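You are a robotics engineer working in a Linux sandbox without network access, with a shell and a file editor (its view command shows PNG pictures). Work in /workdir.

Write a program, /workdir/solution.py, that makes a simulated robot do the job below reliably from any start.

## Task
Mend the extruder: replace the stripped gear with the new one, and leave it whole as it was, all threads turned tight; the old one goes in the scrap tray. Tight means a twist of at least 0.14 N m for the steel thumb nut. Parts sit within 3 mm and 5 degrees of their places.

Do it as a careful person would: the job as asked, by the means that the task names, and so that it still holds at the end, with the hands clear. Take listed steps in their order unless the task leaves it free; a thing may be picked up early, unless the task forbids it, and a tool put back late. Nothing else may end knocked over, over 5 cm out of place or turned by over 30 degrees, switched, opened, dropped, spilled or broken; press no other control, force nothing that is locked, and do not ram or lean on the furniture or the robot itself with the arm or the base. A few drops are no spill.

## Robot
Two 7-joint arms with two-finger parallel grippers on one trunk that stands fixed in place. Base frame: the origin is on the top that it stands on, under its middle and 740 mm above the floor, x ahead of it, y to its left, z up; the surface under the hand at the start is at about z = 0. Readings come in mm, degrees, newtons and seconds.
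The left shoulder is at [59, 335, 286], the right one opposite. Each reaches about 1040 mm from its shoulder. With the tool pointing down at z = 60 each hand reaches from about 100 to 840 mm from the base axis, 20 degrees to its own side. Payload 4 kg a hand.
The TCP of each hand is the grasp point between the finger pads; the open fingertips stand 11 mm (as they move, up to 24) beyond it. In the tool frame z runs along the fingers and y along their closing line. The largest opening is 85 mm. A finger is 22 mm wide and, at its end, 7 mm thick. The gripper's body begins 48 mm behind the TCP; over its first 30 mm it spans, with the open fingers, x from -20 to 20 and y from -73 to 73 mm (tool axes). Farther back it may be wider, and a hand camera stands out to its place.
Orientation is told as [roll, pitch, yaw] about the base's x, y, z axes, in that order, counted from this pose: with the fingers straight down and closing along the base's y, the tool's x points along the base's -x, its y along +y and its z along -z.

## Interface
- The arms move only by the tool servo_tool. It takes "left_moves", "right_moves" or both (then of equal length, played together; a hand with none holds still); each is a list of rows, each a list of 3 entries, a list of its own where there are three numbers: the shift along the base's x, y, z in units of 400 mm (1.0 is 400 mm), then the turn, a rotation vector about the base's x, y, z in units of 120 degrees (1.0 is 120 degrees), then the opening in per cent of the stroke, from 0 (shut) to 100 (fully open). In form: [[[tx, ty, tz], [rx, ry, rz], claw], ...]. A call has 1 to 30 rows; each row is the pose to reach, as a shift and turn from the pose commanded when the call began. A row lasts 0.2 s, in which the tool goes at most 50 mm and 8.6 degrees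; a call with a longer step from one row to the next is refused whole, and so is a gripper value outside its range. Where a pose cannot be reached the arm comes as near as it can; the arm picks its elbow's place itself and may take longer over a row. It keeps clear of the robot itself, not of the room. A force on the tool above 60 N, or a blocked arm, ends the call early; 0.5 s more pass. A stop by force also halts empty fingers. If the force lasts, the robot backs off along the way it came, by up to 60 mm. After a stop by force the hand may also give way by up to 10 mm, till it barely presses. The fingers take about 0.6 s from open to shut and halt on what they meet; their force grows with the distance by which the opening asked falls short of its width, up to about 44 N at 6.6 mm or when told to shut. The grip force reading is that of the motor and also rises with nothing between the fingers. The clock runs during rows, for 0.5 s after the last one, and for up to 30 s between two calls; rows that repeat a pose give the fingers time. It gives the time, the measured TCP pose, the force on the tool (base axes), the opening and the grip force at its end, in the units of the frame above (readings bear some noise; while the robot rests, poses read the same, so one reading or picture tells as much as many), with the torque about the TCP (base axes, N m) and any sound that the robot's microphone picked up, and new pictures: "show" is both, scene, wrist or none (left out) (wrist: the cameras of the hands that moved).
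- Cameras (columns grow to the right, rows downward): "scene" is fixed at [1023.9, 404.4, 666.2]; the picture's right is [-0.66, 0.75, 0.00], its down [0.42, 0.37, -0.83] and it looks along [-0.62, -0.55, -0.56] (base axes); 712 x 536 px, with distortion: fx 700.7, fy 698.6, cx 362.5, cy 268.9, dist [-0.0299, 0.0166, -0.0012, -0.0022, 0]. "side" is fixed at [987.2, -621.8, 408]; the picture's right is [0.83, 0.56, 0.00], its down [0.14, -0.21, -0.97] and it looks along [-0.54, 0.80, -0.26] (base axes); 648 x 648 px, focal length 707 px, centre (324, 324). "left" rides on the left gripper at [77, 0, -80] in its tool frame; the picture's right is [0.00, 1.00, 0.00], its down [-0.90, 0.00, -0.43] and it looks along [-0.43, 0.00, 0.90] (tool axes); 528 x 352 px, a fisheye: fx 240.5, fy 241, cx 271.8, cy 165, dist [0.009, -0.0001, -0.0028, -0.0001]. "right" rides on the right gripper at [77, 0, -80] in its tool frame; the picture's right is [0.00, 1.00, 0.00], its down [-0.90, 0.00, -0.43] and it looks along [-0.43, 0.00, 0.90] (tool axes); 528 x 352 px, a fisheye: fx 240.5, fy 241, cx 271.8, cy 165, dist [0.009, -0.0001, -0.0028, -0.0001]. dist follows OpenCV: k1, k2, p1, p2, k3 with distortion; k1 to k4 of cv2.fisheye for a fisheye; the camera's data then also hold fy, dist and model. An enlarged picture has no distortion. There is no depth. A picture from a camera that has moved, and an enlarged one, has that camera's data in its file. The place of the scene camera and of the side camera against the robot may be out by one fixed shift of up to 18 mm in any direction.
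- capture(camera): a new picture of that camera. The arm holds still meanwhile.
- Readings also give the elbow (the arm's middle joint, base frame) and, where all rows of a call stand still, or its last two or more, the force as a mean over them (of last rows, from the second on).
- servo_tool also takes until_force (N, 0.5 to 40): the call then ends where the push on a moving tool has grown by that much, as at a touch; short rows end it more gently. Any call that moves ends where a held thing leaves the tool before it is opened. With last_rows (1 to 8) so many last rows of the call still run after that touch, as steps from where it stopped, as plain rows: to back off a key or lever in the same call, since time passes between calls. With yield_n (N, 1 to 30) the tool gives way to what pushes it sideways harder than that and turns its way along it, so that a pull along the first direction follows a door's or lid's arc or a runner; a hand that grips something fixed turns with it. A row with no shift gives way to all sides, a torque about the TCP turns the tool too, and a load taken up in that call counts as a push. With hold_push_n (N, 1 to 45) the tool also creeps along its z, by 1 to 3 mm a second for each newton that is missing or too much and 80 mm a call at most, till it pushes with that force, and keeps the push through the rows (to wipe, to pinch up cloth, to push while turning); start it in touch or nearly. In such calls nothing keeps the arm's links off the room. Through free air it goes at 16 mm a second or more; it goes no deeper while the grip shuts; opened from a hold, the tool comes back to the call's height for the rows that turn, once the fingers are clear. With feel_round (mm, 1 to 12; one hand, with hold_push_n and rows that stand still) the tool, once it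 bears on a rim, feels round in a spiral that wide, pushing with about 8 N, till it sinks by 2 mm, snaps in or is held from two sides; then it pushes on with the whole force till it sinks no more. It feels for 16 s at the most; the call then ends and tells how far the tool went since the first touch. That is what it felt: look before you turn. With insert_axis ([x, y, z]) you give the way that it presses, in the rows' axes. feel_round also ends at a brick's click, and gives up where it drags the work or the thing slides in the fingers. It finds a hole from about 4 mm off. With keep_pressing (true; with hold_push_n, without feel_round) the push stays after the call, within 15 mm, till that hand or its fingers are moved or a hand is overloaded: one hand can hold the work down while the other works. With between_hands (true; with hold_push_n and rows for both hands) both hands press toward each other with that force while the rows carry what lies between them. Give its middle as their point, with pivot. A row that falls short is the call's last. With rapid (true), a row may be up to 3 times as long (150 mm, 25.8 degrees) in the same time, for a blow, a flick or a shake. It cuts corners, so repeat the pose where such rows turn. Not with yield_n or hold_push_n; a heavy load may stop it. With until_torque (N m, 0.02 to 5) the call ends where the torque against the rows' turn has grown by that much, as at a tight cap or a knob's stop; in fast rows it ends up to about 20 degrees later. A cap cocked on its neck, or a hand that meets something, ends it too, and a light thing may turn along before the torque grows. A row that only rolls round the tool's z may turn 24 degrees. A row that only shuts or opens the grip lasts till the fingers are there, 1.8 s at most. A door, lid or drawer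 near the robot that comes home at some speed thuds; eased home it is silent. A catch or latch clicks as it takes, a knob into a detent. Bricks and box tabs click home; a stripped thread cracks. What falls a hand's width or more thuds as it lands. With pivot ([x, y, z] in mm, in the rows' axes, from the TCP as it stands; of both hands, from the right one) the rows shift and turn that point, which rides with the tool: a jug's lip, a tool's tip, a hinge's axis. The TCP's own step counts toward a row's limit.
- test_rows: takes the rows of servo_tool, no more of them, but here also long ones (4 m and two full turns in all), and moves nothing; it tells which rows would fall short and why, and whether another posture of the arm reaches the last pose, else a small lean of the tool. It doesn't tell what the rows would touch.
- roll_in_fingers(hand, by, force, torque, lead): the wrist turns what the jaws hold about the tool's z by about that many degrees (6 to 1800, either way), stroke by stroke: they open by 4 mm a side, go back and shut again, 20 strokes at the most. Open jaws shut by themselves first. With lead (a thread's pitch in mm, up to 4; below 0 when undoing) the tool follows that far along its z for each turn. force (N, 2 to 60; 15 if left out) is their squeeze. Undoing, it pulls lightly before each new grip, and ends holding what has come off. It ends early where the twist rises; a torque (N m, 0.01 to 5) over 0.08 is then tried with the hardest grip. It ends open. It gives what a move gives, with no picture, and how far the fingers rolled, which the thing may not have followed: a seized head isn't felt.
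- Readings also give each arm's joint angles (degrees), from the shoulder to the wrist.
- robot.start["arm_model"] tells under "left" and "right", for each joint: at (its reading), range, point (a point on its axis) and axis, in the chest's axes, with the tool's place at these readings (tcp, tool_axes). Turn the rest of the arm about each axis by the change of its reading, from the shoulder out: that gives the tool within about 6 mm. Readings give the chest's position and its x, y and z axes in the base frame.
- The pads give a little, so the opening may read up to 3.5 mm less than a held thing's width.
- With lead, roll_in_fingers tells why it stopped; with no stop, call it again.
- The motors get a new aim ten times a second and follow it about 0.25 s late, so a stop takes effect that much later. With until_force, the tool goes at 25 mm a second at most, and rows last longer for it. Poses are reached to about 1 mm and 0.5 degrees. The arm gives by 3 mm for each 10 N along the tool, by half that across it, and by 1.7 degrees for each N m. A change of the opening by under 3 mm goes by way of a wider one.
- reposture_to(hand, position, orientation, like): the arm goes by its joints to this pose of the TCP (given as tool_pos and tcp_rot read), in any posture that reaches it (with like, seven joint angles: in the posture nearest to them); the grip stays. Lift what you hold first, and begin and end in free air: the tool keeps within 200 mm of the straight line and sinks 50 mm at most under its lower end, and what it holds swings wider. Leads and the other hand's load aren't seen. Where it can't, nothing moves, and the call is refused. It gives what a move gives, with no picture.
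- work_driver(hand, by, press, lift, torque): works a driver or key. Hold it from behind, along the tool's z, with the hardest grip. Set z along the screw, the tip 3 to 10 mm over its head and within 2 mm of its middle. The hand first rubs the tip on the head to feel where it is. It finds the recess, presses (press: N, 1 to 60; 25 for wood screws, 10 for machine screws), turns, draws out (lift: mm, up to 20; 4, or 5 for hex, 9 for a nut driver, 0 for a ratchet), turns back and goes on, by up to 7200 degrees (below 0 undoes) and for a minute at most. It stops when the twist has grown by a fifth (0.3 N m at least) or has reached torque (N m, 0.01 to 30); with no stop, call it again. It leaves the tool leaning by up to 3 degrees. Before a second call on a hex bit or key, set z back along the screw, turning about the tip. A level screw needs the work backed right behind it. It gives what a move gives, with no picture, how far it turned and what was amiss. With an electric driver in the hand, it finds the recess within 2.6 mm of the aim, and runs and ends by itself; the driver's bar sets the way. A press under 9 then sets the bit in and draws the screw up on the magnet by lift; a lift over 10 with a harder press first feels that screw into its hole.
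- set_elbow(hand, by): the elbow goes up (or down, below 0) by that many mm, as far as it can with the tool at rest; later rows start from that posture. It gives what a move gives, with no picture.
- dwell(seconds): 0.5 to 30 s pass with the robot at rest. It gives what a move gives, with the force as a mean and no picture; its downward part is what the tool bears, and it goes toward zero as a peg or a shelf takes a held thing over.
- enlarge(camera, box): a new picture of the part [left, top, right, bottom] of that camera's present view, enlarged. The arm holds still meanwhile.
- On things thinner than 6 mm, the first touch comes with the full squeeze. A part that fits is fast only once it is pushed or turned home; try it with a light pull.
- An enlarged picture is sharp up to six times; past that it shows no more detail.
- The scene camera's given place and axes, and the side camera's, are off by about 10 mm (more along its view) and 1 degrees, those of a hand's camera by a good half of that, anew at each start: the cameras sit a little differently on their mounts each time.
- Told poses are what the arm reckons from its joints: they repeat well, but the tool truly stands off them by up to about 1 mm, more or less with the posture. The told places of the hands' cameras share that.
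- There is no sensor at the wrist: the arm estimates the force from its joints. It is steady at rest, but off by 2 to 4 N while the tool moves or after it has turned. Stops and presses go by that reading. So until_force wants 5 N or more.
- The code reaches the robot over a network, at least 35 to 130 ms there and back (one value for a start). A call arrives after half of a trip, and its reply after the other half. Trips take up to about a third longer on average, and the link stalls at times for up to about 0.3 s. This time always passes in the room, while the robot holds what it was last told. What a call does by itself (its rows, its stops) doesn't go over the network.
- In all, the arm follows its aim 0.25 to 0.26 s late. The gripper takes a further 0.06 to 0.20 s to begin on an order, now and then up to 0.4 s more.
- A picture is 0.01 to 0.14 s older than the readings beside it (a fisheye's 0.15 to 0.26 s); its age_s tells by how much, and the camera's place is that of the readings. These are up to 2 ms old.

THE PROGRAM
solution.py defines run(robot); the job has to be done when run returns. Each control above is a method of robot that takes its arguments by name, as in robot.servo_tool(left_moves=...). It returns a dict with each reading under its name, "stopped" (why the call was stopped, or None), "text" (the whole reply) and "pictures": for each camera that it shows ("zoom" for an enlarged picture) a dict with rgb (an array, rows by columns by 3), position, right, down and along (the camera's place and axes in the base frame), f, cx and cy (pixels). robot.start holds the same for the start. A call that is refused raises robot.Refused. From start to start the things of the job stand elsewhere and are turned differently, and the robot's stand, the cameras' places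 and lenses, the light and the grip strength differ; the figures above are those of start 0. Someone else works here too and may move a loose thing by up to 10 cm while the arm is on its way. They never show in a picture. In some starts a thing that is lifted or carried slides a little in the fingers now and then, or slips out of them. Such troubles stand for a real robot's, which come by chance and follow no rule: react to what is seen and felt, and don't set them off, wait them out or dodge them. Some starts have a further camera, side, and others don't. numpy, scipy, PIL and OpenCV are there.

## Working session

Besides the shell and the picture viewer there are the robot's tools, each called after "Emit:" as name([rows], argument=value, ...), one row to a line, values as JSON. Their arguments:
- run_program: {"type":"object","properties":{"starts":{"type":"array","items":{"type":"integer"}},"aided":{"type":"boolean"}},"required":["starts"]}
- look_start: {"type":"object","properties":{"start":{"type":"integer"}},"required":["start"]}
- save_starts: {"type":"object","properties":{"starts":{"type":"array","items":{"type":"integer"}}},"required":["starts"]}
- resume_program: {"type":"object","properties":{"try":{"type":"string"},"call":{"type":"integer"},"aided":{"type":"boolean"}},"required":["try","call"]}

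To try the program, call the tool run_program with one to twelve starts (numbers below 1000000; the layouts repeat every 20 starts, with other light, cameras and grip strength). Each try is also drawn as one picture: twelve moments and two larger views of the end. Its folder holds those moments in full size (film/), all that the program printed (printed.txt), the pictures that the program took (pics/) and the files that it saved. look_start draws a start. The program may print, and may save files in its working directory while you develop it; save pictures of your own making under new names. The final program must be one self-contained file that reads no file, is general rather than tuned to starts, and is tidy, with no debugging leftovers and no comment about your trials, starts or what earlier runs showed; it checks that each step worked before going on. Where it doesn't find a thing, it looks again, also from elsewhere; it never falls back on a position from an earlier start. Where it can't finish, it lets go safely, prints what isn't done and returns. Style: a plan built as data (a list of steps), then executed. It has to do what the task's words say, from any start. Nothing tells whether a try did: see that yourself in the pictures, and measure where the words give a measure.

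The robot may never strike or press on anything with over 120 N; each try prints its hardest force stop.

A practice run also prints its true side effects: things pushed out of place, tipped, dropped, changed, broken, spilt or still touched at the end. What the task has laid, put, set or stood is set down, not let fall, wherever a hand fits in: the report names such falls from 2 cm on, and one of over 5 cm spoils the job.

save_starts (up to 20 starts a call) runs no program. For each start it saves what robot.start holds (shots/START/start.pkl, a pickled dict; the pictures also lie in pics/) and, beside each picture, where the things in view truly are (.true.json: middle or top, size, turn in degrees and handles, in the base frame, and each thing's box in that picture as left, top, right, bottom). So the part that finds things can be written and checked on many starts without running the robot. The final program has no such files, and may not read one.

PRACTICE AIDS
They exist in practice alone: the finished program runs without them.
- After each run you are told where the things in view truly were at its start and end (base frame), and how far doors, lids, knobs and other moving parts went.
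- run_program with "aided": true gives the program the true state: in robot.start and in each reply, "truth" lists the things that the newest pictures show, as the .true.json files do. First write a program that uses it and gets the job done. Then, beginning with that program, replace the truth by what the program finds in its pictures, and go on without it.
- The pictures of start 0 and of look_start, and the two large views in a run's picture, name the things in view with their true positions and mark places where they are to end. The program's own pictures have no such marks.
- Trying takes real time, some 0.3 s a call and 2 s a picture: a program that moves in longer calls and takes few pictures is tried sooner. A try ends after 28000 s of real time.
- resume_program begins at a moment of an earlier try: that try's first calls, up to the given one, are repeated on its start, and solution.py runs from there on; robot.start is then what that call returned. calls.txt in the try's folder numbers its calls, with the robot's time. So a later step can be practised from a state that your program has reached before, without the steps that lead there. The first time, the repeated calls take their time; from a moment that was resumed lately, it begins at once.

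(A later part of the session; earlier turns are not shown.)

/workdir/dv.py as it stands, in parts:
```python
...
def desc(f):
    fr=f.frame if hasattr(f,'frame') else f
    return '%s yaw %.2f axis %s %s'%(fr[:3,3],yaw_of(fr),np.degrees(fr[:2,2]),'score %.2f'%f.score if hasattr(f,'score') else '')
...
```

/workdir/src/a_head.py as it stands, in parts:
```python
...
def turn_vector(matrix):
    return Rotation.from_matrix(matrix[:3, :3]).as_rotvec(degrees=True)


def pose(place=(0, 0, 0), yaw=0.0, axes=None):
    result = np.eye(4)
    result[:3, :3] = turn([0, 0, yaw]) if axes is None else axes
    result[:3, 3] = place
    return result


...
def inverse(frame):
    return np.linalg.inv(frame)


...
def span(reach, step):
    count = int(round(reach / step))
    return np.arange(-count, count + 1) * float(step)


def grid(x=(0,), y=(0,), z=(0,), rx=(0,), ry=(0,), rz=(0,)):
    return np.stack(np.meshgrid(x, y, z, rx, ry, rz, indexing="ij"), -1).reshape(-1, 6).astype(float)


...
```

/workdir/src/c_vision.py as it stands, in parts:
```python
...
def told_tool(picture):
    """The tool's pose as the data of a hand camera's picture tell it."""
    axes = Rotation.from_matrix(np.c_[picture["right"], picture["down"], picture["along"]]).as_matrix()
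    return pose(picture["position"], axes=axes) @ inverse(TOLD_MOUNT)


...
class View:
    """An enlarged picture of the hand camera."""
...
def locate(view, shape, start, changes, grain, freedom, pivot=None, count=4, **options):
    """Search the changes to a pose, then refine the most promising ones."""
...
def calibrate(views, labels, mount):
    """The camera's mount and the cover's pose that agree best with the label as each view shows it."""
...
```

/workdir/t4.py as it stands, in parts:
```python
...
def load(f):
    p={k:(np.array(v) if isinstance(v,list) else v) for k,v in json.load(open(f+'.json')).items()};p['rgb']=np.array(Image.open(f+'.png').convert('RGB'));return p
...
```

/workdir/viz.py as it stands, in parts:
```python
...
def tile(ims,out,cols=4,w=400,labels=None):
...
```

```bash
cd /workdir && ls && cat src/a_head.py src/b_models.py
```

```text
base.py
dv.py
lst.py
mont.py
mounts.pkl
pics
runs
shots
solution.py
src
start0
t1.py
t2.py
t3.py
t4.py
v0.py
viz.py
"""Mend the extruder: take it apart, swap the stripped gear for the new one, and build it up again.

One hand does the work. Its camera is first calibrated on the label of the cover. Parts are then
measured by fitting edge models to enlarged pictures: before each grip, in the fingers, and after
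each step. Lengths are in mm, angles in degrees, and poses are 4 x 4 matrices in the base frame.
"""
import itertools
from dataclasses import dataclass, field

import cv2
import numpy as np
from scipy.optimize import least_squares
from scipy.spatial.transform import Rotation


# ---------------------------------------------------------------- geometry

def turn(vector):
    return Rotation.from_rotvec(vector, degrees=True).as_matrix()


def turn_vector(matrix):
    return Rotation.from_matrix(matrix[:3, :3]).as_rotvec(degrees=True)


def pose(place=(0, 0, 0), yaw=0.0, axes=None):
    result = np.eye(4)
    result[:3, :3] = turn([0, 0, yaw]) if axes is None else axes
    result[:3, 3] = place
    return result


def apply(frame, points):
    return np.asarray(points, float) @ frame[:3, :3].T + frame[:3, 3]


def inverse(frame):
    return np.linalg.inv(frame)


def shifted(frame, shift):
    return pose(shift) @ frame


def at_height(frame, z):
    return shifted(frame, [0, 0, z - frame[2, 3]])


def yaw_of(frame):
    return np.degrees(np.arctan2(-frame[0, 1], frame[1, 1]))


def tilt_of(frame):
    return np.degrees(np.arccos(np.clip(frame[2, 2], -1, 1)))


def wrap(angle, period=360.0):
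    return (angle + period / 2) % period - period / 2


def apart(a, b):
    """Level distance between two poses."""
    return np.linalg.norm(a[:2, 3] - b[:2, 3])


def unit(vectors):
    return vectors / (np.linalg.norm(vectors, axis=-1, keepdims=True) + 1e-9)


def span(reach, step):
    count = int(round(reach / step))
    return np.arange(-count, count + 1) * float(step)


def grid(x=(0,), y=(0,), z=(0,), rx=(0,), ry=(0,), rz=(0,)):
    return np.stack(np.meshgrid(x, y, z, rx, ry, rz, indexing="ij"), -1).reshape(-1, 6).astype(float)


def varied(frame, changes, pivot):
    """The pose shifted and turned by each row of changes, in the axes of pivot and about its origin."""
    changes = np.asarray(changes, float)
    steps = np.tile(np.eye(4), changes.shape[:-1] + (1, 1))
    steps[..., :3, :3] = turn(changes[..., 3:])
    steps[..., :3, 3] = changes[..., :3]
    return pivot @ steps @ (inverse(pivot) @ frame)


# ---------------------------------------------------------------- shapes

@dataclass
class Prism:
    """An upright prism on a rectangle with round corners. Without height it is a mark or a hole's rim."""
    half_x: float
    half_y: float
    corner: float
    low: float
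    high: float
    x: float = 0.0
    y: float = 0.0
    teeth: int = 0
    sides: bool = False
    weight: float = 1.0

    def moved(self, x=0.0, y=0.0, z=0.0):
        return Prism(self.half_x, self.half_y, self.corner, self.low + z, self.high + z,
                     self.x + x, self.y + y, self.teeth, self.sides, self.weight)

    def distance(self, points):
        """Signed distance of points from the solid."""
        dx = np.abs(points[..., 0] - self.x) - self.half_x + self.corner
        dy = np.abs(points[..., 1] - self.y) - self.half_y + self.corner
        level = np.hypot(np.maximum(dx, 0), np.maximum(dy, 0)) + np.minimum(np.maximum(dx, dy), 0) - self.corner
        upright = np.maximum(self.low - points[..., 2], points[..., 2] - self.high)
        return np.hypot(np.maximum(level, 0), np.maximum(upright, 0)) + np.minimum(np.maximum(level, upright), 0)

    def outline(self, z, fine=True):
        """Evenly spaced points round the outline at a height, and their tangents."""
        if self.teeth and fine:
            phase = np.array([-0.36, -0.14, 0.14, 0.36])
            radius = np.tile(self.half_x + np.array([-1.0, 0.8, 0.8, -1.0]), self.teeth)
            angle = (np.arange(self.teeth)[:, None] + phase).ravel() * 2 * np.pi / self.teeth
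            corners = np.c_[radius * np.cos(angle), radius * np.sin(angle)]
        else:
            angle = np.radians((np.arange(4)[:, None] * 90 + np.linspace(0.01, 89.99, 24)).ravel())
            rays = np.c_[np.cos(angle), np.sin(angle)]
            ring = rays * self.corner + np.sign(rays) * [self.half_x - self.corner, self.half_y - self.corner]
            ring = np.vstack([ring, ring[:1]])
            along = np.r_[0, np.cumsum(np.linalg.norm(np.diff(ring, axis=0), axis=1))]
            stops = np.linspace(0, along[-1], int(20 + along[-1] / 3), endpoint=False)
            stops = (stops[:, None] + [0.0, 0.1]).ravel()
            corners = np.c_[np.interp(stops, along, ring[:, 0]), np.interp(stops, along, ring[:, 1])]
        corners = np.c_[corners + [self.x, self.y], np.full(len(corners), z)]
        following = np.roll(corners, -1, axis=0)
        every = 1 if self.teeth and fine else 2
        return ((corners + following) / 2)[::every], unit(following - corners)[::every]

    def edges(self, eye, fine):
        """The rim that faces the eye and, if asked for, the two side lines of a round prism."""
        points, tangents = self.outline(self.high if eye[2] > (self.low + self.high) / 2 else self.low, fine)
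        if self.sides:
            across = unit(np.array([eye[1] - self.y, self.x - eye[0], 0])) * self.half_x
            axis = np.array([[self.x, self.y, z] for z in np.arange(self.high - 1.5, self.low, -1.5)])
            points = np.vstack([points, axis + across, axis - across])
            tangents = np.vstack([tangents, np.tile([0, 0, 1.0], (2 * len(axis), 1))])
        return points, tangents


def disc(radius, low, high, x=0.0, y=0.0, **options):
    return Prism(radius, radius, radius, low, high, x, y, **options)


def moved(shape, x=0.0, y=0.0, z=0.0):
    return [prism.moved(x, y, z) for prism in shape]


def top_of(shape):
    return max(prism.high for prism in shape)


def hull(shape):
    return np.vstack([prism.outline(z, False)[0][::2] for prism in shape for z in (prism.low, prism.high)])


BOARD_Z = 9.0
PLATE_Z = 55.0
GEAR_Z = 57.0
COVER_Z = 77.0
NUT_Z = 86.0
THREAD_START_Z = 91.0
PIN_TOP = 74.0
STUD_TOP = 93.0
PITCH = 0.8
PIN = (0.0, 11.6)
STUDS = ((14.0, -39.0), (-14.0, 39.0))

LABEL = [Prism(6.05, 22.05, 0.1, 9.2, 9.2, weight=1.5)]
COVER = [Prism(21, 47, 6, 0, 9)] + LABEL + [disc(3.25, 9, 9, *stud) for stud in STUDS]
HOUSING = ([Prism(26, 48, 5, 0, 22), disc(8, 22, 22, *PIN, weight=1.5)]
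           + [disc(3.25, 22, 22, *stud) for stud in STUDS])
GEAR = [disc(16, 0, 5, teeth=40), disc(6.5, 5, 18.5), disc(2.4, 18.5, 18.5, weight=1.5)]
NUT = [disc(10.8, 4, 13), disc(3.25, 13, 13, weight=1.5)]
TRAY = [Prism(40, 50, 1, 22, 22), Prism(37, 47, 1, 22, 22)]
MOTOR = ([Prism(29, 49, 5, 52, 54.2), disc(5, 55, 57, *PIN), disc(2.2, 57, PIN_TOP - 2, *PIN, sides=True)]
         + [disc(2.45, 55, STUD_TOP - 1.5, *stud, sides=True) for stud in STUDS])
```

```bash
cd /workdir && cat src/c_vision.py && cat dv.py t4.py && cat base.py
```

```text
# ---------------------------------------------------------------- the hand's build

DOWN = pose(axes=np.diag([-1.0, 1.0, -1.0]))
TOLD_MOUNT = pose([77, 0, -80], axes=turn([0, -25.49, 0]) @ turn([0, 0, 90]))
STROKE = 85.0


def fingertip(opening):
    """How far the fingertips stand beyond the TCP."""
    return float(np.interp(opening, [0, 22, 42, 52, 65, 75, 85], [24.2, 24.0, 22.6, 21.2, 18.4, 15.3, 11.0]))


def finger_shape(opening):
    tip = fingertip(opening)
    shape = [Prism(20, 73, 1, -110, tip - 47)]
    for side in (-1, 1):
        shape += [Prism(11.4, 3.8, 0.1, tip - 50, tip - 2, y=side * (opening / 2 + 3.4)),
                  Prism(9, 6.5, 0.1, tip - 50, tip - 6, y=side * (opening / 2 + 7)),
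                  Prism(14, 16, 0.1, tip - 60, tip - 32, y=side * (opening / 2 + 16))]
    return shape


# ---------------------------------------------------------------- seeing

def told_tool(picture):
    """The tool's pose as the data of a hand camera's picture tell it."""
    axes = Rotation.from_matrix(np.c_[picture["right"], picture["down"], picture["along"]]).as_matrix()
    return pose(picture["position"], axes=axes) @ inverse(TOLD_MOUNT)


def sample(image, pixels):
    return cv2.remap(image, np.ascontiguousarray(pixels, np.float32), None, cv2.INTER_LINEAR)


def doubled(tangents):
    """The doubled angle of the normals to 2-D tangents, as unit vectors."""
    x, y = tangents[..., 0], tangents[..., 1]
    size = x * x + y * y + 1e-12
    return np.stack([(y * y - x * x) / size, -2 * x * y / size], -1)


class View:
    """An enlarged picture of the hand camera."""

    def __init__(self, picture, tool, mount, opening):
        self.rgb = np.asarray(picture["rgb"], np.float32)
        self.focal = float(picture["f"])
        self.centre = np.array([picture["cx"] - 0.5, picture["cy"] - 0.5], np.float32)
        self.tool = tool
        self.camera = tool @ mount
        self.fingers = finger_shape(opening)
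        self.fields = {}

    def pixels(self, local):
        return local[..., :2] / np.maximum(local[..., 2:], 1) * self.focal + self.centre

    def project(self, frame, points):
        return self.pixels(apply(inverse(self.camera) @ frame, points))

    def scale(self, frame):
        """Pixels to a millimetre at a pose."""
        return self.focal / max((inverse(self.camera) @ frame)[2, 3], 50.0)

    def field(self, blur):
        """Edge directions as doubled angles, with the edges' strength in units of the picture's grain."""
        level = max(0, int(round(2 * np.log2(blur))))
        if level not in self.fields:
            blur = 2 ** (level / 2)
            smooth = cv2.GaussianBlur(self.rgb, (0, 0), blur)
            gx, gy = (cv2.Sobel(smooth, cv2.CV_32F, dx, 1 - dx, scale=blur / 8) for dx in (1, 0))
            tensor = np.dstack([(gx * gx - gy * gy).sum(2), 2 * (gx * gy).sum(2)])
            size = np.linalg.norm(tensor, axis=2, keepdims=True)
            grain = float(np.clip(8 * np.median(size), 8, 40))
            self.fields[level] = tensor / grain, tensor / (size + grain)
        return self.fields[level]

    def edges(self, shape, frame, fine=True, around=(), everywhere=False):
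        """Points, tangents and weights of the shape's edges that can be seen from here."""
        eye = (inverse(frame) @ self.camera)[:3, 3]
        parts = [prism.edges(eye, fine) for prism in shape]
        points, tangents = (np.vstack(column) for column in zip(*parts))
        weights = np.concatenate([np.full(len(part[0]), prism.weight * (0.4 if prism.teeth and fine else 1))
                                  for prism, part in zip(shape, parts)])
        rays = points[:, None] + unit(eye - points)[:, None] * np.r_[0.6, 1.5:110:2][:, None]
        blockers = [(shape, rays)]
        seen = weights > 0
        if not everywhere:
            blockers += [(solid, apply(inverse(place) @ frame, rays))
                         for solid, place in [(self.fingers, self.tool), *around]]
            pixels = self.project(frame, points)
            seen &= ((pixels > 3) & (pixels < np.array(self.rgb.shape[1::-1]) - 4)).all(1)
        for solid, local in blockers:
            for prism in solid:
                if prism.high > prism.low:
                    seen &= prism.distance(local).min(1) > -0.15
        return points[seen], tangents[seen], weights[seen]

    def match(self, edges, frames, blur):
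        """How well the picture's edges run along the model's, from -1 to 1, for each of many poses."""
        points, tangents, weights = (np.float32(column) for column in edges)
        if len(points) < 8:
            return np.zeros(len(frames))
        directions = self.field(blur)[1]
        scores = []
        for chunk in np.array_split(np.float32(inverse(self.camera) @ frames), len(frames) // 2000 + 1):
            axes = chunk[:, :3, :3].transpose(0, 2, 1)
            local = points @ axes + chunk[:, None, :3, 3]
            pixels = self.pixels(local)
            wanted = doubled(self.pixels(local + tangents @ axes) - pixels)
            scores.append(np.einsum("mnk,mnk->mn", sample(directions, pixels), wanted) @ weights)
        return np.concatenate(scores) / weights.sum()

    def trace(self, edges, frame, reach):
        """For each model point, the picture's edge within reach across it: pixel, normal and trust."""
        points, tangents, weights = edges
        scale = self.scale(frame)
        pixels = self.project(frame, points)
        along = unit(self.project(frame, points + 0.1 * tangents) - pixels)
        normals = np.c_[along[:, 1], -along[:, 0]]
        width = max(reach * scale, 1.5)
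        offsets = span(width + 1, 1)
        strength = self.field(max(1.0, 0.15 * scale, width / 6))[0]
        profile = sample(strength, pixels[:, None] + normals[:, None] * offsets[:, None])
        profile = np.sqrt(np.maximum((profile * doubled(along)[:, None]).sum(2), 0))
        before, middle, after = profile[:, :-2], profile[:, 1:-1], profile[:, 2:]
        merit = np.where((middle >= before) & (middle > after), middle / (middle + 3), 0)
        best = (merit * np.exp(-(offsets[1:-1] / width) ** 2)).argmax(1)
        before, middle, after, merit = (a[np.arange(len(best)), best] for a in (before, middle, after, merit))
        between = np.clip(0.5 * (before - after) / np.minimum(before - 2 * middle + after, -1e-6), -0.5, 0.5)
        trust = weights * (merit > 0) * middle ** 2 / (middle ** 2 + 1)
        return pixels + normals * (offsets[best + 1] + between)[:, None], normals, trust

    def colour(self, frame, points):
        return np.median(sample(self.rgb, self.project(frame, points)[None])[0], axis=0)


@dataclass
class Fit:
    frame: np.ndarray
    score: float


def refine(views, shape, start, freedom, reaches=(1.5, 0.8, 0.4, 0.3), pivot=None, fine=True, around=()):
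    """Fit a pose to the edges near it. freedom tells how far each of its six values is likely to be out."""
    pivot = pose(apply(start, [0, 0, top_of(shape)])) if pivot is None else pivot
    freedom = np.asarray(freedom, float)
    free = np.flatnonzero(freedom)
    seen = [(view, view.edges(shape, start, fine, around)) for view in views]
    seen = [(view, edges) for view, edges in seen if len(edges[0]) >= 12]
    if not seen:
        return Fit(start, 0.0)
    change = np.zeros(6)
    for reach in reaches:
        frames = varied(start, change + np.vstack([np.zeros(6), 0.01 * np.eye(6)[free]]), pivot)
        rows, trusts = [], []
        for view, edges in seen:
            found, normals, trust = view.trace(edges, frames[0], reach)
            rows.append(np.stack([((view.project(frame, edges[0]) - found) * normals).sum(1) for frame in frames], 1)
                        / view.scale(start))
            trusts.append(trust)
        rows, trust = np.vstack(rows), np.concatenate(trusts)
        errors, slopes = rows[:, 0], (rows[:, 1:] - rows[:, :1]) / 0.01
        prior = (0.3 / freedom[free]) ** 2
        step = np.zeros(len(free))
        for _ in range(6):
            weighted = slopes.T * (trust / (1 + ((errors + slopes @ step) / (0.4 * reach)) ** 2))
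            step = -np.linalg.solve(weighted @ slopes + np.diag(prior), weighted @ errors + prior * change[free])
        change[free] += step
    frame = varied(start, change, pivot)
    scores = [view.match(edges, frame[None], max(1.0, 0.2 * view.scale(frame)))[0] for view, edges in seen]
    return Fit(frame, float(np.mean(scores)))


def best_poses(view, shape, start, changes, grain, count, pivot=None, **options):
    """The most promising distinct poses among changes to a pose, judged on edges blurred to grain."""
    pivot = pose(apply(start, [0, 0, top_of(shape)])) if pivot is None else pivot
    edges = view.edges(shape, start, **options)
    limit = int(np.clip(4e6 / len(changes), 50, 250))
    if len(edges[0]) > limit:
        keep = np.linspace(0, len(edges[0]) - 1, limit).astype(int)
        edges = [column[keep] for column in edges]
    frames = varied(start, changes, pivot)
    scores = view.match(edges, frames, max(1.0, 0.5 * grain * view.scale(start)))
    lever = np.r_[1, 1, 1, np.full(3, np.radians(shape[0].half_y))]
    fits = []
    while len(fits) < count and scores.max() > -1:
        best = scores.argmax()
        fits.append(Fit(frames[best], float(scores[best])))
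        scores[np.linalg.norm((changes - changes[best]) * lever, axis=1) < 2.5 * grain] = -1
    return fits


def best_fit(fits):
    return max(fits, key=lambda fit: fit.score)


def locate(view, shape, start, changes, grain, freedom, pivot=None, count=4, **options):
    """Search the changes to a pose, then refine the most promising ones."""
    fits = best_poses(view, shape, start, changes, grain, count, pivot, **options)
    reaches = (1.2 * grain, 0.7 * grain, min(0.5, 0.5 * grain), 0.3)
    axes = np.eye(3) if pivot is None else pivot[:3, :3]
    return best_fit([refine([view], shape, fit.frame, freedom, reaches,
                            pose(apply(fit.frame, [0, 0, top_of(shape)]), axes=axes), **options) for fit in fits])


def calibrate(views, labels, mount):
    """The camera's mount and the cover's pose that agree best with the label as each view shows it."""
    traces = []
    for view, label in zip(views, labels):
        edges = view.edges(LABEL, label)
        traces.append((edges[0], *view.trace(edges, label, 0.3)))

    def unpack(values):
        return (TOLD_MOUNT @ pose(values[:3], axes=turn(values[3:6])),
                pose([values[6], values[7], COVER_Z], values[8]))

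    def errors(values):
        trial, cover = unpack(values)
        rows = [values[:3] / 6, values[3:6] / 0.5]
        for view, (points, found, normals, trust) in zip(views, traces):
            pixels = view.pixels(apply(inverse(view.tool @ trial) @ cover, points))
            rows.append(((pixels - found) * normals).sum(1) * np.sqrt(trust) / view.scale(cover) / 0.5)
        return np.concatenate(rows)

    offset = inverse(TOLD_MOUNT) @ mount
    first = np.r_[offset[:3, 3], turn_vector(offset), labels[0][:2, 3], yaw_of(labels[0])]
    result = least_squares(errors, first, loss="soft_l1")
    return (*unpack(result.x), 0.5 * float(np.sqrt(np.mean(result.fun[6:] ** 2))))


import pickle,time,viz,glob
for f in ('a_head','b_models','c_vision'): exec(open(f'/workdir/src/{f}.py').read())
np.set_printoptions(precision=2,suppress=True,linewidth=200)
def draw(view,items,crop=True,fine=True,size=600):
    im=view.rgb.astype(np.uint8);pts=[view.project(fr,view.edges(sh,fr,fine)[0]) for sh,fr in items]
    allp=np.vstack(pts+[np.zeros((0,2))])
    if crop and len(allp)>3:
        c=(allp.min(0)+allp.max(0))/2;h=(allp.max(0)-allp.min(0)).max()*.6+8
    else: c=np.array([264,264]);h=264
    k=size/(2*h);M=np.array([[k,0,size/2-k*c[0]],[0,k,size/2-k*c[1]]])
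    im=cv2.warpAffine(im,M,(size,size),flags=cv2.INTER_CUBIC)
    for p,col in zip(pts,[(0,255,0),(0,128,255),(255,0,255),(255,255,0)]*5):
        for q in p@M[:,:2].T+M[:,2]: cv2.circle(im,(int(q[0]*16),int(q[1]*16)),20,col,-1,cv2.LINE_AA,4)
    return im
def desc(f):
    fr=f.frame if hasattr(f,'frame') else f
    return '%s yaw %.2f axis %s %s'%(fr[:3,3],yaw_of(fr),np.degrees(fr[:2,2]),'score %.2f'%f.score if hasattr(f,'score') else '')
def resid(view,shape,fr):
    out=[]
    for i,p in enumerate(shape):
        sh=[Prism(**dict(q.__dict__,weight=1.0*(j==i))) for j,q in enumerate(shape)]
        e=view.edges(sh,fr)
        if len(e[0])<5: out.append('-');continue
        f,n,t=view.trace(e,fr,0.7);u=view.project(fr,e[0])
        nn=np.cross(e[1],[0,0,1.]);vert=np.abs(e[1][:,2])>.9;nn[vert]=unit((e[0][vert]-[p.x,p.y,0])*[1,1,0])
        g=((view.project(fr,e[0]+.1*nn)-u)*n).sum(1)/.1;d=((f-u)*n).sum(1)/g;ok=t>.4*e[2]
        if ok.sum()<5: out.append('-');continue
        x=least_squares(lambda x:(d-x[0]-nn[:,:2]@x[1:])[ok],np.zeros(3),loss='cauchy',f_scale=.1).x
        out.append('%d:%s'%(i,x))
    return ' '.join(out)
from dv import *
import json
from PIL import Image
def load(f):
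    p={k:(np.array(v) if isinstance(v,list) else v) for k,v in json.load(open(f+'.json')).items()};p['rgb']=np.array(Image.open(f+'.png').convert('RGB'));return p
M={}
for s in (0,3,4,5,11,15,17):
    if s==0: D=[dict(pic=load(f'runs/003_start0/pics/00{k}_zoom'),op=85) for k in (3,6,8)];E=[540,0]
    else:
        D=pickle.load(open(f'runs/006_start{s}/data.pkl','rb'));E=[t for t in D[0]['truth'] if 'motor' in t['name']][0]['centre'];D=D[1:8]
    t0=time.time()
    V=[View(d['pic'],told_tool(d['pic']),TOLD_MOUNT,d['op']) for d in D]
    F=[locate(v,COVER[:2],pose([E[0],E[1],77]),grid(span(14,2),span(14,2),span(10,5)),2,[9,9,9,1,1,3]) for v in V]
    m,c,e=calibrate(V,[f.frame for f in F],TOLD_MOUNT);M[s]=m
    o=inverse(TOLD_MOUNT)@m
    print(s,np.array([f.score for f in F]),o[:3,3],turn_vector(o),desc(c),round(e,3),round(time.time()-t0,1))
    V=[View(d['pic'],told_tool(d['pic']),m,d['op']) for d in D]
    f=refine(V,COVER[:2],c,[3]*6);print('   ',desc(f),resid(V[1],COVER[:2],f.frame))
    for st in STUDS:
        f=refine(V,NUT,c@pose([*st,9]),[3,3,3,0,0,0]);print('   ',(inverse(c)@f.frame)[:3,3],round(f.score,2),resid(V[1],NUT,f.frame),resid(V[4],NUT,f.frame))
pickle.dump(M,open('mounts.pkl','wb'))
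import numpy as np, cv2, json
from scipy.spatial.transform import Rotation as Rot
R0=np.diag([-1.,1,-1])
def Ryaw(y): return Rot.from_euler('z',y,degrees=True).as_matrix()@R0
class Arm:
    def __init__(s,robot,hand):
        s.r=robot;s.h=hand;s.take(robot.start);s.claw=min(100,s.opening/0.85);s.sync()
    def take(s,r):
        h=s.h
        s.last=r;s.p=np.array(r[h+'_tool_pos']);s.rpy=np.array(r[h+'_tcp_rot'])
        s.R=Rot.from_euler('xyz',s.rpy,degrees=True).as_matrix()@R0
        s.opening=r[h+'_opening'];s.F=np.array(r[h+'_force']);s.T=np.array(r[h+'_torque'])
        return r
    def sync(s): s.cp=s.p.copy();s.cR=s.R.copy()
    def log(s,tag):
        r=s.last;h=s.h
        extra=[l for l in r['text'].split('\n') if not l.startswith(('left','right','chest','t:','stopped'))]
        print(tag,'t',r['t'],s.p,s.rpy,'F',s.F,'T',s.T,'op',s.opening,r[h+'_grip_force'],'j7',r[h+'_joint angles'][6],(r['stopped'] or '')[:75],extra or '')
    def move(s,p=None,yaw=None,R=None,claw=None,step=40,hold=0,tag=None,**kw):
        p=s.cp if p is None else np.array(p,float)
        if R is None: R=s.cR if yaw is None else Ryaw(yaw)
        if claw is not None: s.claw=claw
        d=p-s.cp; rv=Rot.from_matrix(R@s.cR.T).as_rotvec(degrees=True)
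        n=int(max(1,np.ceil(np.linalg.norm(d)/step),np.ceil(np.linalg.norm(rv)/8.3)))
        rows=[[list(d*k/n/400),list(rv*k/n/120),s.claw] for k in list(range(1,n+1))+[n]*hold]
        r=s.take(s.r.servo_tool(**{s.h+'_moves':rows},**kw))
        s.cp=p.copy();s.cR=R
        if r['stopped'] or 'hold_push_n' in kw: s.sync()
        if tag: s.log(tag)
        return r
    def grip(s,mm,tag=None): return s.move(claw=mm/0.85,tag=tag)
    def zoom(s,P,half):
        P=np.array(P,float)
        c=s.p+s.R@np.array([77,0,-80.]); A=np.array([[0,1,0],[-.9027,0,-.4303],[-.4303,0,.9027]])@s.R.T
        v=A@(P-c); th=np.arctan2(np.hypot(v[0],v[1]),v[2]); u=v[:2]/np.hypot(v[0],v[1])*th*240.7+[271.8,165]
        h=half/np.linalg.norm(v)*240
        return s.r.enlarge(camera=s.h,box=[int(max(0,u[0]-h)),int(max(0,u[1]-h)),int(min(528,u[0]+h)),int(min(352,u[1]+h))])
def truth(r,name): return [t for t in r['truth'] if t['name']==name and 'centre' in t]
def ptruth(r):
    for t in r['truth']:
        if any(k in t['name'] for k in ('gear','nut','cover')): print('   ',t['name'],t.get('centre'),t.get('size'),t.get('yaw'),t.get('tilt'),t.get('foot_top_z'))

import time,pickle
np.set_printoptions(suppress=True)
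D=[]
def keep(a,tag,r):
    D.append(dict(tag=tag,pic=list(r['pictures'].values())[0],p=a.p,rpy=a.rpy,op=a.opening,q=a.last[a.h+'_joint angles'],truth=r.get('truth')));pickle.dump(D,open('data.pkl','wb'))
    return r
def side(robot,P,half=50):
    c=np.array([987.2,-621.8,408.]);A=np.array([[0.8306,0.5568,0],[0.143,-0.2133,-0.9665],[-0.5381,0.8028,-0.2568]])
    v=A@(np.array(P)-c);u=v[:2]/v[2]*707+324
    return robot.enlarge(camera='side',box=[int(u[0]-half),int(u[1]-half),int(u[0]+half),int(u[1]+half)])
def pt(r,k):
    for t in r['truth']:
        if k in t['name'] or 'motor' in t['name']: print('   ',t['name'],t.get('centre'),t.get('yaw'),t.get('tilt'),t.get('foot_top_z'))
def spin(a,deg,dz,claw,log=True,**kw):
    n=int(np.ceil(abs(deg)/23.9))
    rows=[[[0,0,0],[0,0,0],claw]]*(claw!=a.claw)+[[[0,0,dz*k/n/400],[0,0,deg*k/n/120],claw] for k in range(1,n+1)]
    a.claw=claw
    r=a.take(a.r.servo_tool(right_moves=rows,**kw))
    if log: a.log('spin')
    a.cp=a.cp+[0,0,dz];a.cR=Rot.from_euler('z',deg,degrees=True).as_matrix()@a.cR
    if r['stopped'] or 'hold_push_n' in kw: a.sync()
```

```bash
cd /workdir && sed -i 's/for s in (0,3,4,5,11,15,17)/for s in (3,4,5,11,15,17)/' t4.py && python -c "
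from dv import *
print(np.round(TOLD_MOUNT,4).tolist())" && python t4.py
```

```text
[[0.0, -0.9027, -0.4304, 77.0], [1.0, 0.0, 0.0, 0.0], [0.0, -0.4304, 0.9027, -80.0], [0.0, 0.0, 0.0, 1.0]]
3 [0.78 0.85 0.84 0.85 0.83 0.82 0.86] [-0.51  0.37 -6.11] [ 0.25 -0.38 -0.11] [540.45  49.59  77.  ] yaw 0.06 axis [0. 0.]  0.13 1.1
    [540.49  49.53  76.92] yaw 0.14 axis [-0.33  0.09] score 0.82 0:[-0.13 -0.06 -0.09] 1:[ 0.01  0.03 -0.04]
    [ 13.95 -38.67   8.69] 0.72 0:[-0.08 -0.3   0.26] 1:[ 0.07  0.01 -0.12] 0:[-0.25  0.35 -0.02] 1:[ 0.1  -0.03 -0.17]
    [-13.97  38.78   8.88] 0.74 0:[-0.58  0.14 -0.01] 1:[ 0.1   0.09 -0.05] 0:[-0.6  -0.01 -0.07] 1:[ 0.05 -0.   -0.07]
4 [0.83 0.84 0.79 0.83 0.84 0.82 0.83] [0.99 4.87 6.01] [ 0.57 -0.67 -0.24] [540.63  -0.28  77.  ] yaw -0.15 axis [ 0. -0.]  0.181 0.9
    [540.66  -0.33  76.91] yaw -0.12 axis [-0.14 -0.01] score 0.81 0:[-0.1   0.06  0.02] 1:[0.02 0.07 0.07]
    [ 13.98 -38.79   8.65] 0.64 0:[-0.17 -0.18  0.26] 1:[0.11 0.09 0.01] 0:[0.05 0.11 0.06] 1:[ 0.13 -0.02 -0.09]
    [-13.95  38.99   8.52] 0.75 0:[-0.07  0.12 -0.47] 1:[0.14 0.14 0.03] 0:[-0.19  0.23 -0.11] 1:[ 0.14 -0.15 -0.05]
5 [0.84 0.86 0.8  0.89 0.85 0.83 0.85] [-5.77  2.38  2.62] [ 0.22 -0.03  0.36] [539.33  -0.87  77.  ] yaw 0.18 axis [0. 0.]  0.174 0.9
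    [539.36  -0.87  76.96] yaw 0.19 axis [-0.13  0.22] score 0.84 0:[-0.03  0.   -0.  ] 1:[ 0.04  0.02 -0.02]
    [ 13.97 -38.76   8.86] 0.66 0:[-0.06 -0.07  0.06] 1:[ 0.12  0.1  -0.12] 0:[-0.22  0.32  0.  ] 1:[ 0.16 -0.02 -0.03]
    [-14.04  39.14   8.7 ] 0.69 0:[-0.25 -0.06  0.2 ] 1:[ 0.15  0.12 -0.03] 0:[-0.23  0.19 -0.46] 1:[ 0.13 -0.04 -0.12]
11 [0.77 0.84 0.79 0.88 0.84 0.75 0.84] [ 7.01 -4.48 -1.34] [ 0.68  0.19 -0.23] [539.86   0.24  77.  ] yaw 0.05 axis [0. 0.]  0.198 0.9
    [539.87   0.3   76.77] yaw 0.14 axis [-0.01 -0.36] score 0.82 0:[-0.17  0.09 -0.13] 1:[ 0.07  0.11 -0.03]
    [ 13.96 -38.76   8.64] 0.69 0:[ 0.04 -0.09 -0.02] 1:[0.01 0.02 0.08] 0:[-0.5  -0.05 -0.06] 1:[ 0.08 -0.11 -0.05]
    [-13.93  38.89   8.16] 0.79 0:[-0.47  0.2   0.04] 1:[0.07 0.22 0.04] 0:[-0.06  0.19 -0.22] 1:[ 0.08 -0.3  -0.04]
15 [0.78 0.84 0.78 0.83 0.81 0.85 0.8 ] [-3.6   0.71  4.71] [ 0.72  0.03 -0.57] [589.3   49.93  77.  ] yaw 0.58 axis [0. 0.]  0.252 0.8
    [589.41  49.81  77.23] yaw 0.61 axis [-0.65  0.55] score 0.76 0:[ 0.02 -0.12 -0.17] 1:[-0.05 -0.31 -0.1 ]
    [ 13.87 -38.76   8.75] 0.68 0:[-0.63 -0.13 -0.09] 1:[ 0.07 -0.2  -0.08] 0:[-0.53  0.12  0.05] 1:[0.16 0.17 0.1 ]
    [-14.11  38.91   8.74] 0.71 0:[-0.61  0.05 -0.1 ] 1:[ 0.14  0.03 -0.11] 0:[-0.08 -0.05 -0.24] 1:[0.16 0.06 0.31]
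17 [0.76 0.83 0.81 0.87 0.84 0.81 0.85] [-1.37 -0.13 -8.97] [-0.05  0.11  0.47] [489.93 -49.66  77.  ] yaw -0.43 axis [ 0. -0.]  0.183 0.8
    [489.9  -49.67  76.9 ] yaw -0.39 axis [0.23 0.03] score 0.82 0:[-0.03  0.07  0.02] 1:[0.11 0.06 0.08]
    [ 13.96 -38.79   8.21] 0.75 0:[-0.1  -0.09 -0.11] 1:[-0.05  0.02  0.03] 0:[-0.19  0.23 -0.11] 1:[ 0.12 -0.11 -0.2 ]
    [-14.08  39.08   8.73] 0.69 0:[-0.27 -0.11  0.12] 1:[ 0.09  0.11 -0.01] 0:[-0.35 -0.25  0.13] 1:[ 0.13 -0.08 -0.14]
```

```bash
cd /workdir && cat > t5.py <<'E'
from dv import *
D=pickle.load(open('runs/008_start0/data.pkl','rb'))
for i,d in enumerate(D): print(i,d['tag'],d['p'],d['rpy'],d['op'],round(d['pic']['f']))
V=[View(d['pic'],told_tool(d['pic']),TOLD_MOUNT,d['op']) for d in D[27:30]]
F=[locate(v,COVER[:2],pose([540,0,77]),grid(span(14,2),span(14,2),span(10,5)),2,[9,9,9,1,1,3]) for v in V]
m,c,e=calibrate(V,[f.frame for f in F],TOLD_MOUNT)
o=inverse(TOLD_MOUNT)@m
print(np.array([f.score for f in F]),o[:3,3],turn_vector(o),desc(c),round(e,3))
M=pickle.load(open('mounts.pkl','rb'));M[0]=m;pickle.dump(M,open('mounts.pkl','wb'))
viz.tile([D[i]['pic']['rgb'] for i in (0,1,2,3,5,9,10,12,15,16,21,24)],'pics/a.png',4,400,[str(i) for i in (0,1,2,3,5,9,10,12,15,16,21,24)])
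E
python t5.py
```

```text
0 old_seated [539.7  11.5  87.7] [  0.2  -0.1 -90.3] 12.8 839
1 old_hand [539.9  11.6 135.4] [  0.2  -0.1 -90.3] 12.8 999
2 old_tray [432.3 -29.7 140.2] [  0.2   0.  -90.3] 29.6 624
3 plate [585.1   0.4 149.6] [0.  0.2 0. ] 29.6 689
4 plate [540.1   0.1 125.4] [0.  0.2 0. ] 29.6 700
5 plate [540.  -19.6 135. ] [ -0.2   0.1 -89.6] 29.6 698
6 plate [494.7  -0.7 149.7] [  -0.2    0.1 -178.9] 29.6 684
7 plate [540.3   0.2 124.5] [  -0.2    0.1 -178.9] 29.6 694
8 side_plate [540.3   0.2 124.5] [  -0.2    0.1 -178.9] 29.6 4583
9 new_board [605.9  14.9  40. ] [  -0.2    0.1 -178.9] 12.5 1003
10 new_hand [540.   12.1 112.1] [  0.    0.1 -89.9] 12.5 1003
11 side_gear [540.   12.1 112.1] [  0.    0.1 -89.9] 12.5 4583
12 new_in [540.1  12.   87.8] [  0.    0.1 -89.9] 12.5 1003
13 gear_on [539.6 -20.2 135. ] [  0.1   0.1 -89.9] 30.1 698
14 gear_on [494.6  -0.4 149.9] [  -0.2   -0.1 -179. ] 30.1 688
15 housing_board [605.5  82.1 119.3] [ -0.3   0.1 -89.8] 72.8 467
16 housing_hand [605.9 133.2  36.2] [ -0.2   0.1 -89.9] 52.0 292
17 housing_hand [539.8  -0.  124.1] [ -0.2   0.1 -89.9] 52.0 292
18 housing_wide [539.8  -0.  124.1] [ -0.2   0.1 -89.9] 52.0 240
19 side_housing [539.8  -0.  124.1] [ -0.2   0.1 -89.9] 52.0 3274
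20 housing_hand [540.4   0.2  85.3] [  0.    0.1 -90. ] 52.0 292
21 housing_on [539.3 -19.9 144.7] [  0.1   0.3 -89.9] 70.1 690
22 housing_on [494.7  -0.8 155. ] [   0.     0.5 -178.8] 70.1 660
23 cover_board [ 610.7 -201.3   99.4] [  0.    0.5 -90.2] 60.0 528
24 cover_hand [ 610.9 -150.9   33.1] [  0.    0.6 -89.8] 41.9 322
25 cover_hand [539.5  -0.3 121. ] [  0.    0.6 -89.8] 41.9 322
26 cover_hand [540.1   0.7 101.4] [  0.    0.5 -89.8] 41.9 322
27 cover_on [584.6   0.2 160. ] [0.2 0.5 0. ] 59.5 644
28 cover_on [540.2 -20.3 150.1] [ -0.1   0.5 -89.7] 59.5 672
29 cover_on [494.7  -0.7 159.6] [  -0.1    0.6 -178.7] 59.5 639
30 nut_board [ 480.4 -161.5   80.1] [  0.    0.7 -90.1] 38.7 1419
31 side_nut [ 480.4 -161.5   80.1] [  0.    0.7 -90.1] 38.7 5729
32 nut_hand [ 480.4 -111.5   34.4] [  0.    0.7 -90.1] 22.1 1226
33 nut_hand [553.2 -39.3 122.8] [-0.1  0.3 -0.2] 22.1 1226
34 side_nut [553.2 -39.3 122.8] [-0.1  0.3 -0.2] 22.1 5729
[0.97 0.97 0.97] [ 6.01 -3.04 11.64] [ 0.39  0.07 -0.34] [540.09  -0.1   77.  ] yaw 0.36 axis [0. 0.]  0.115
```

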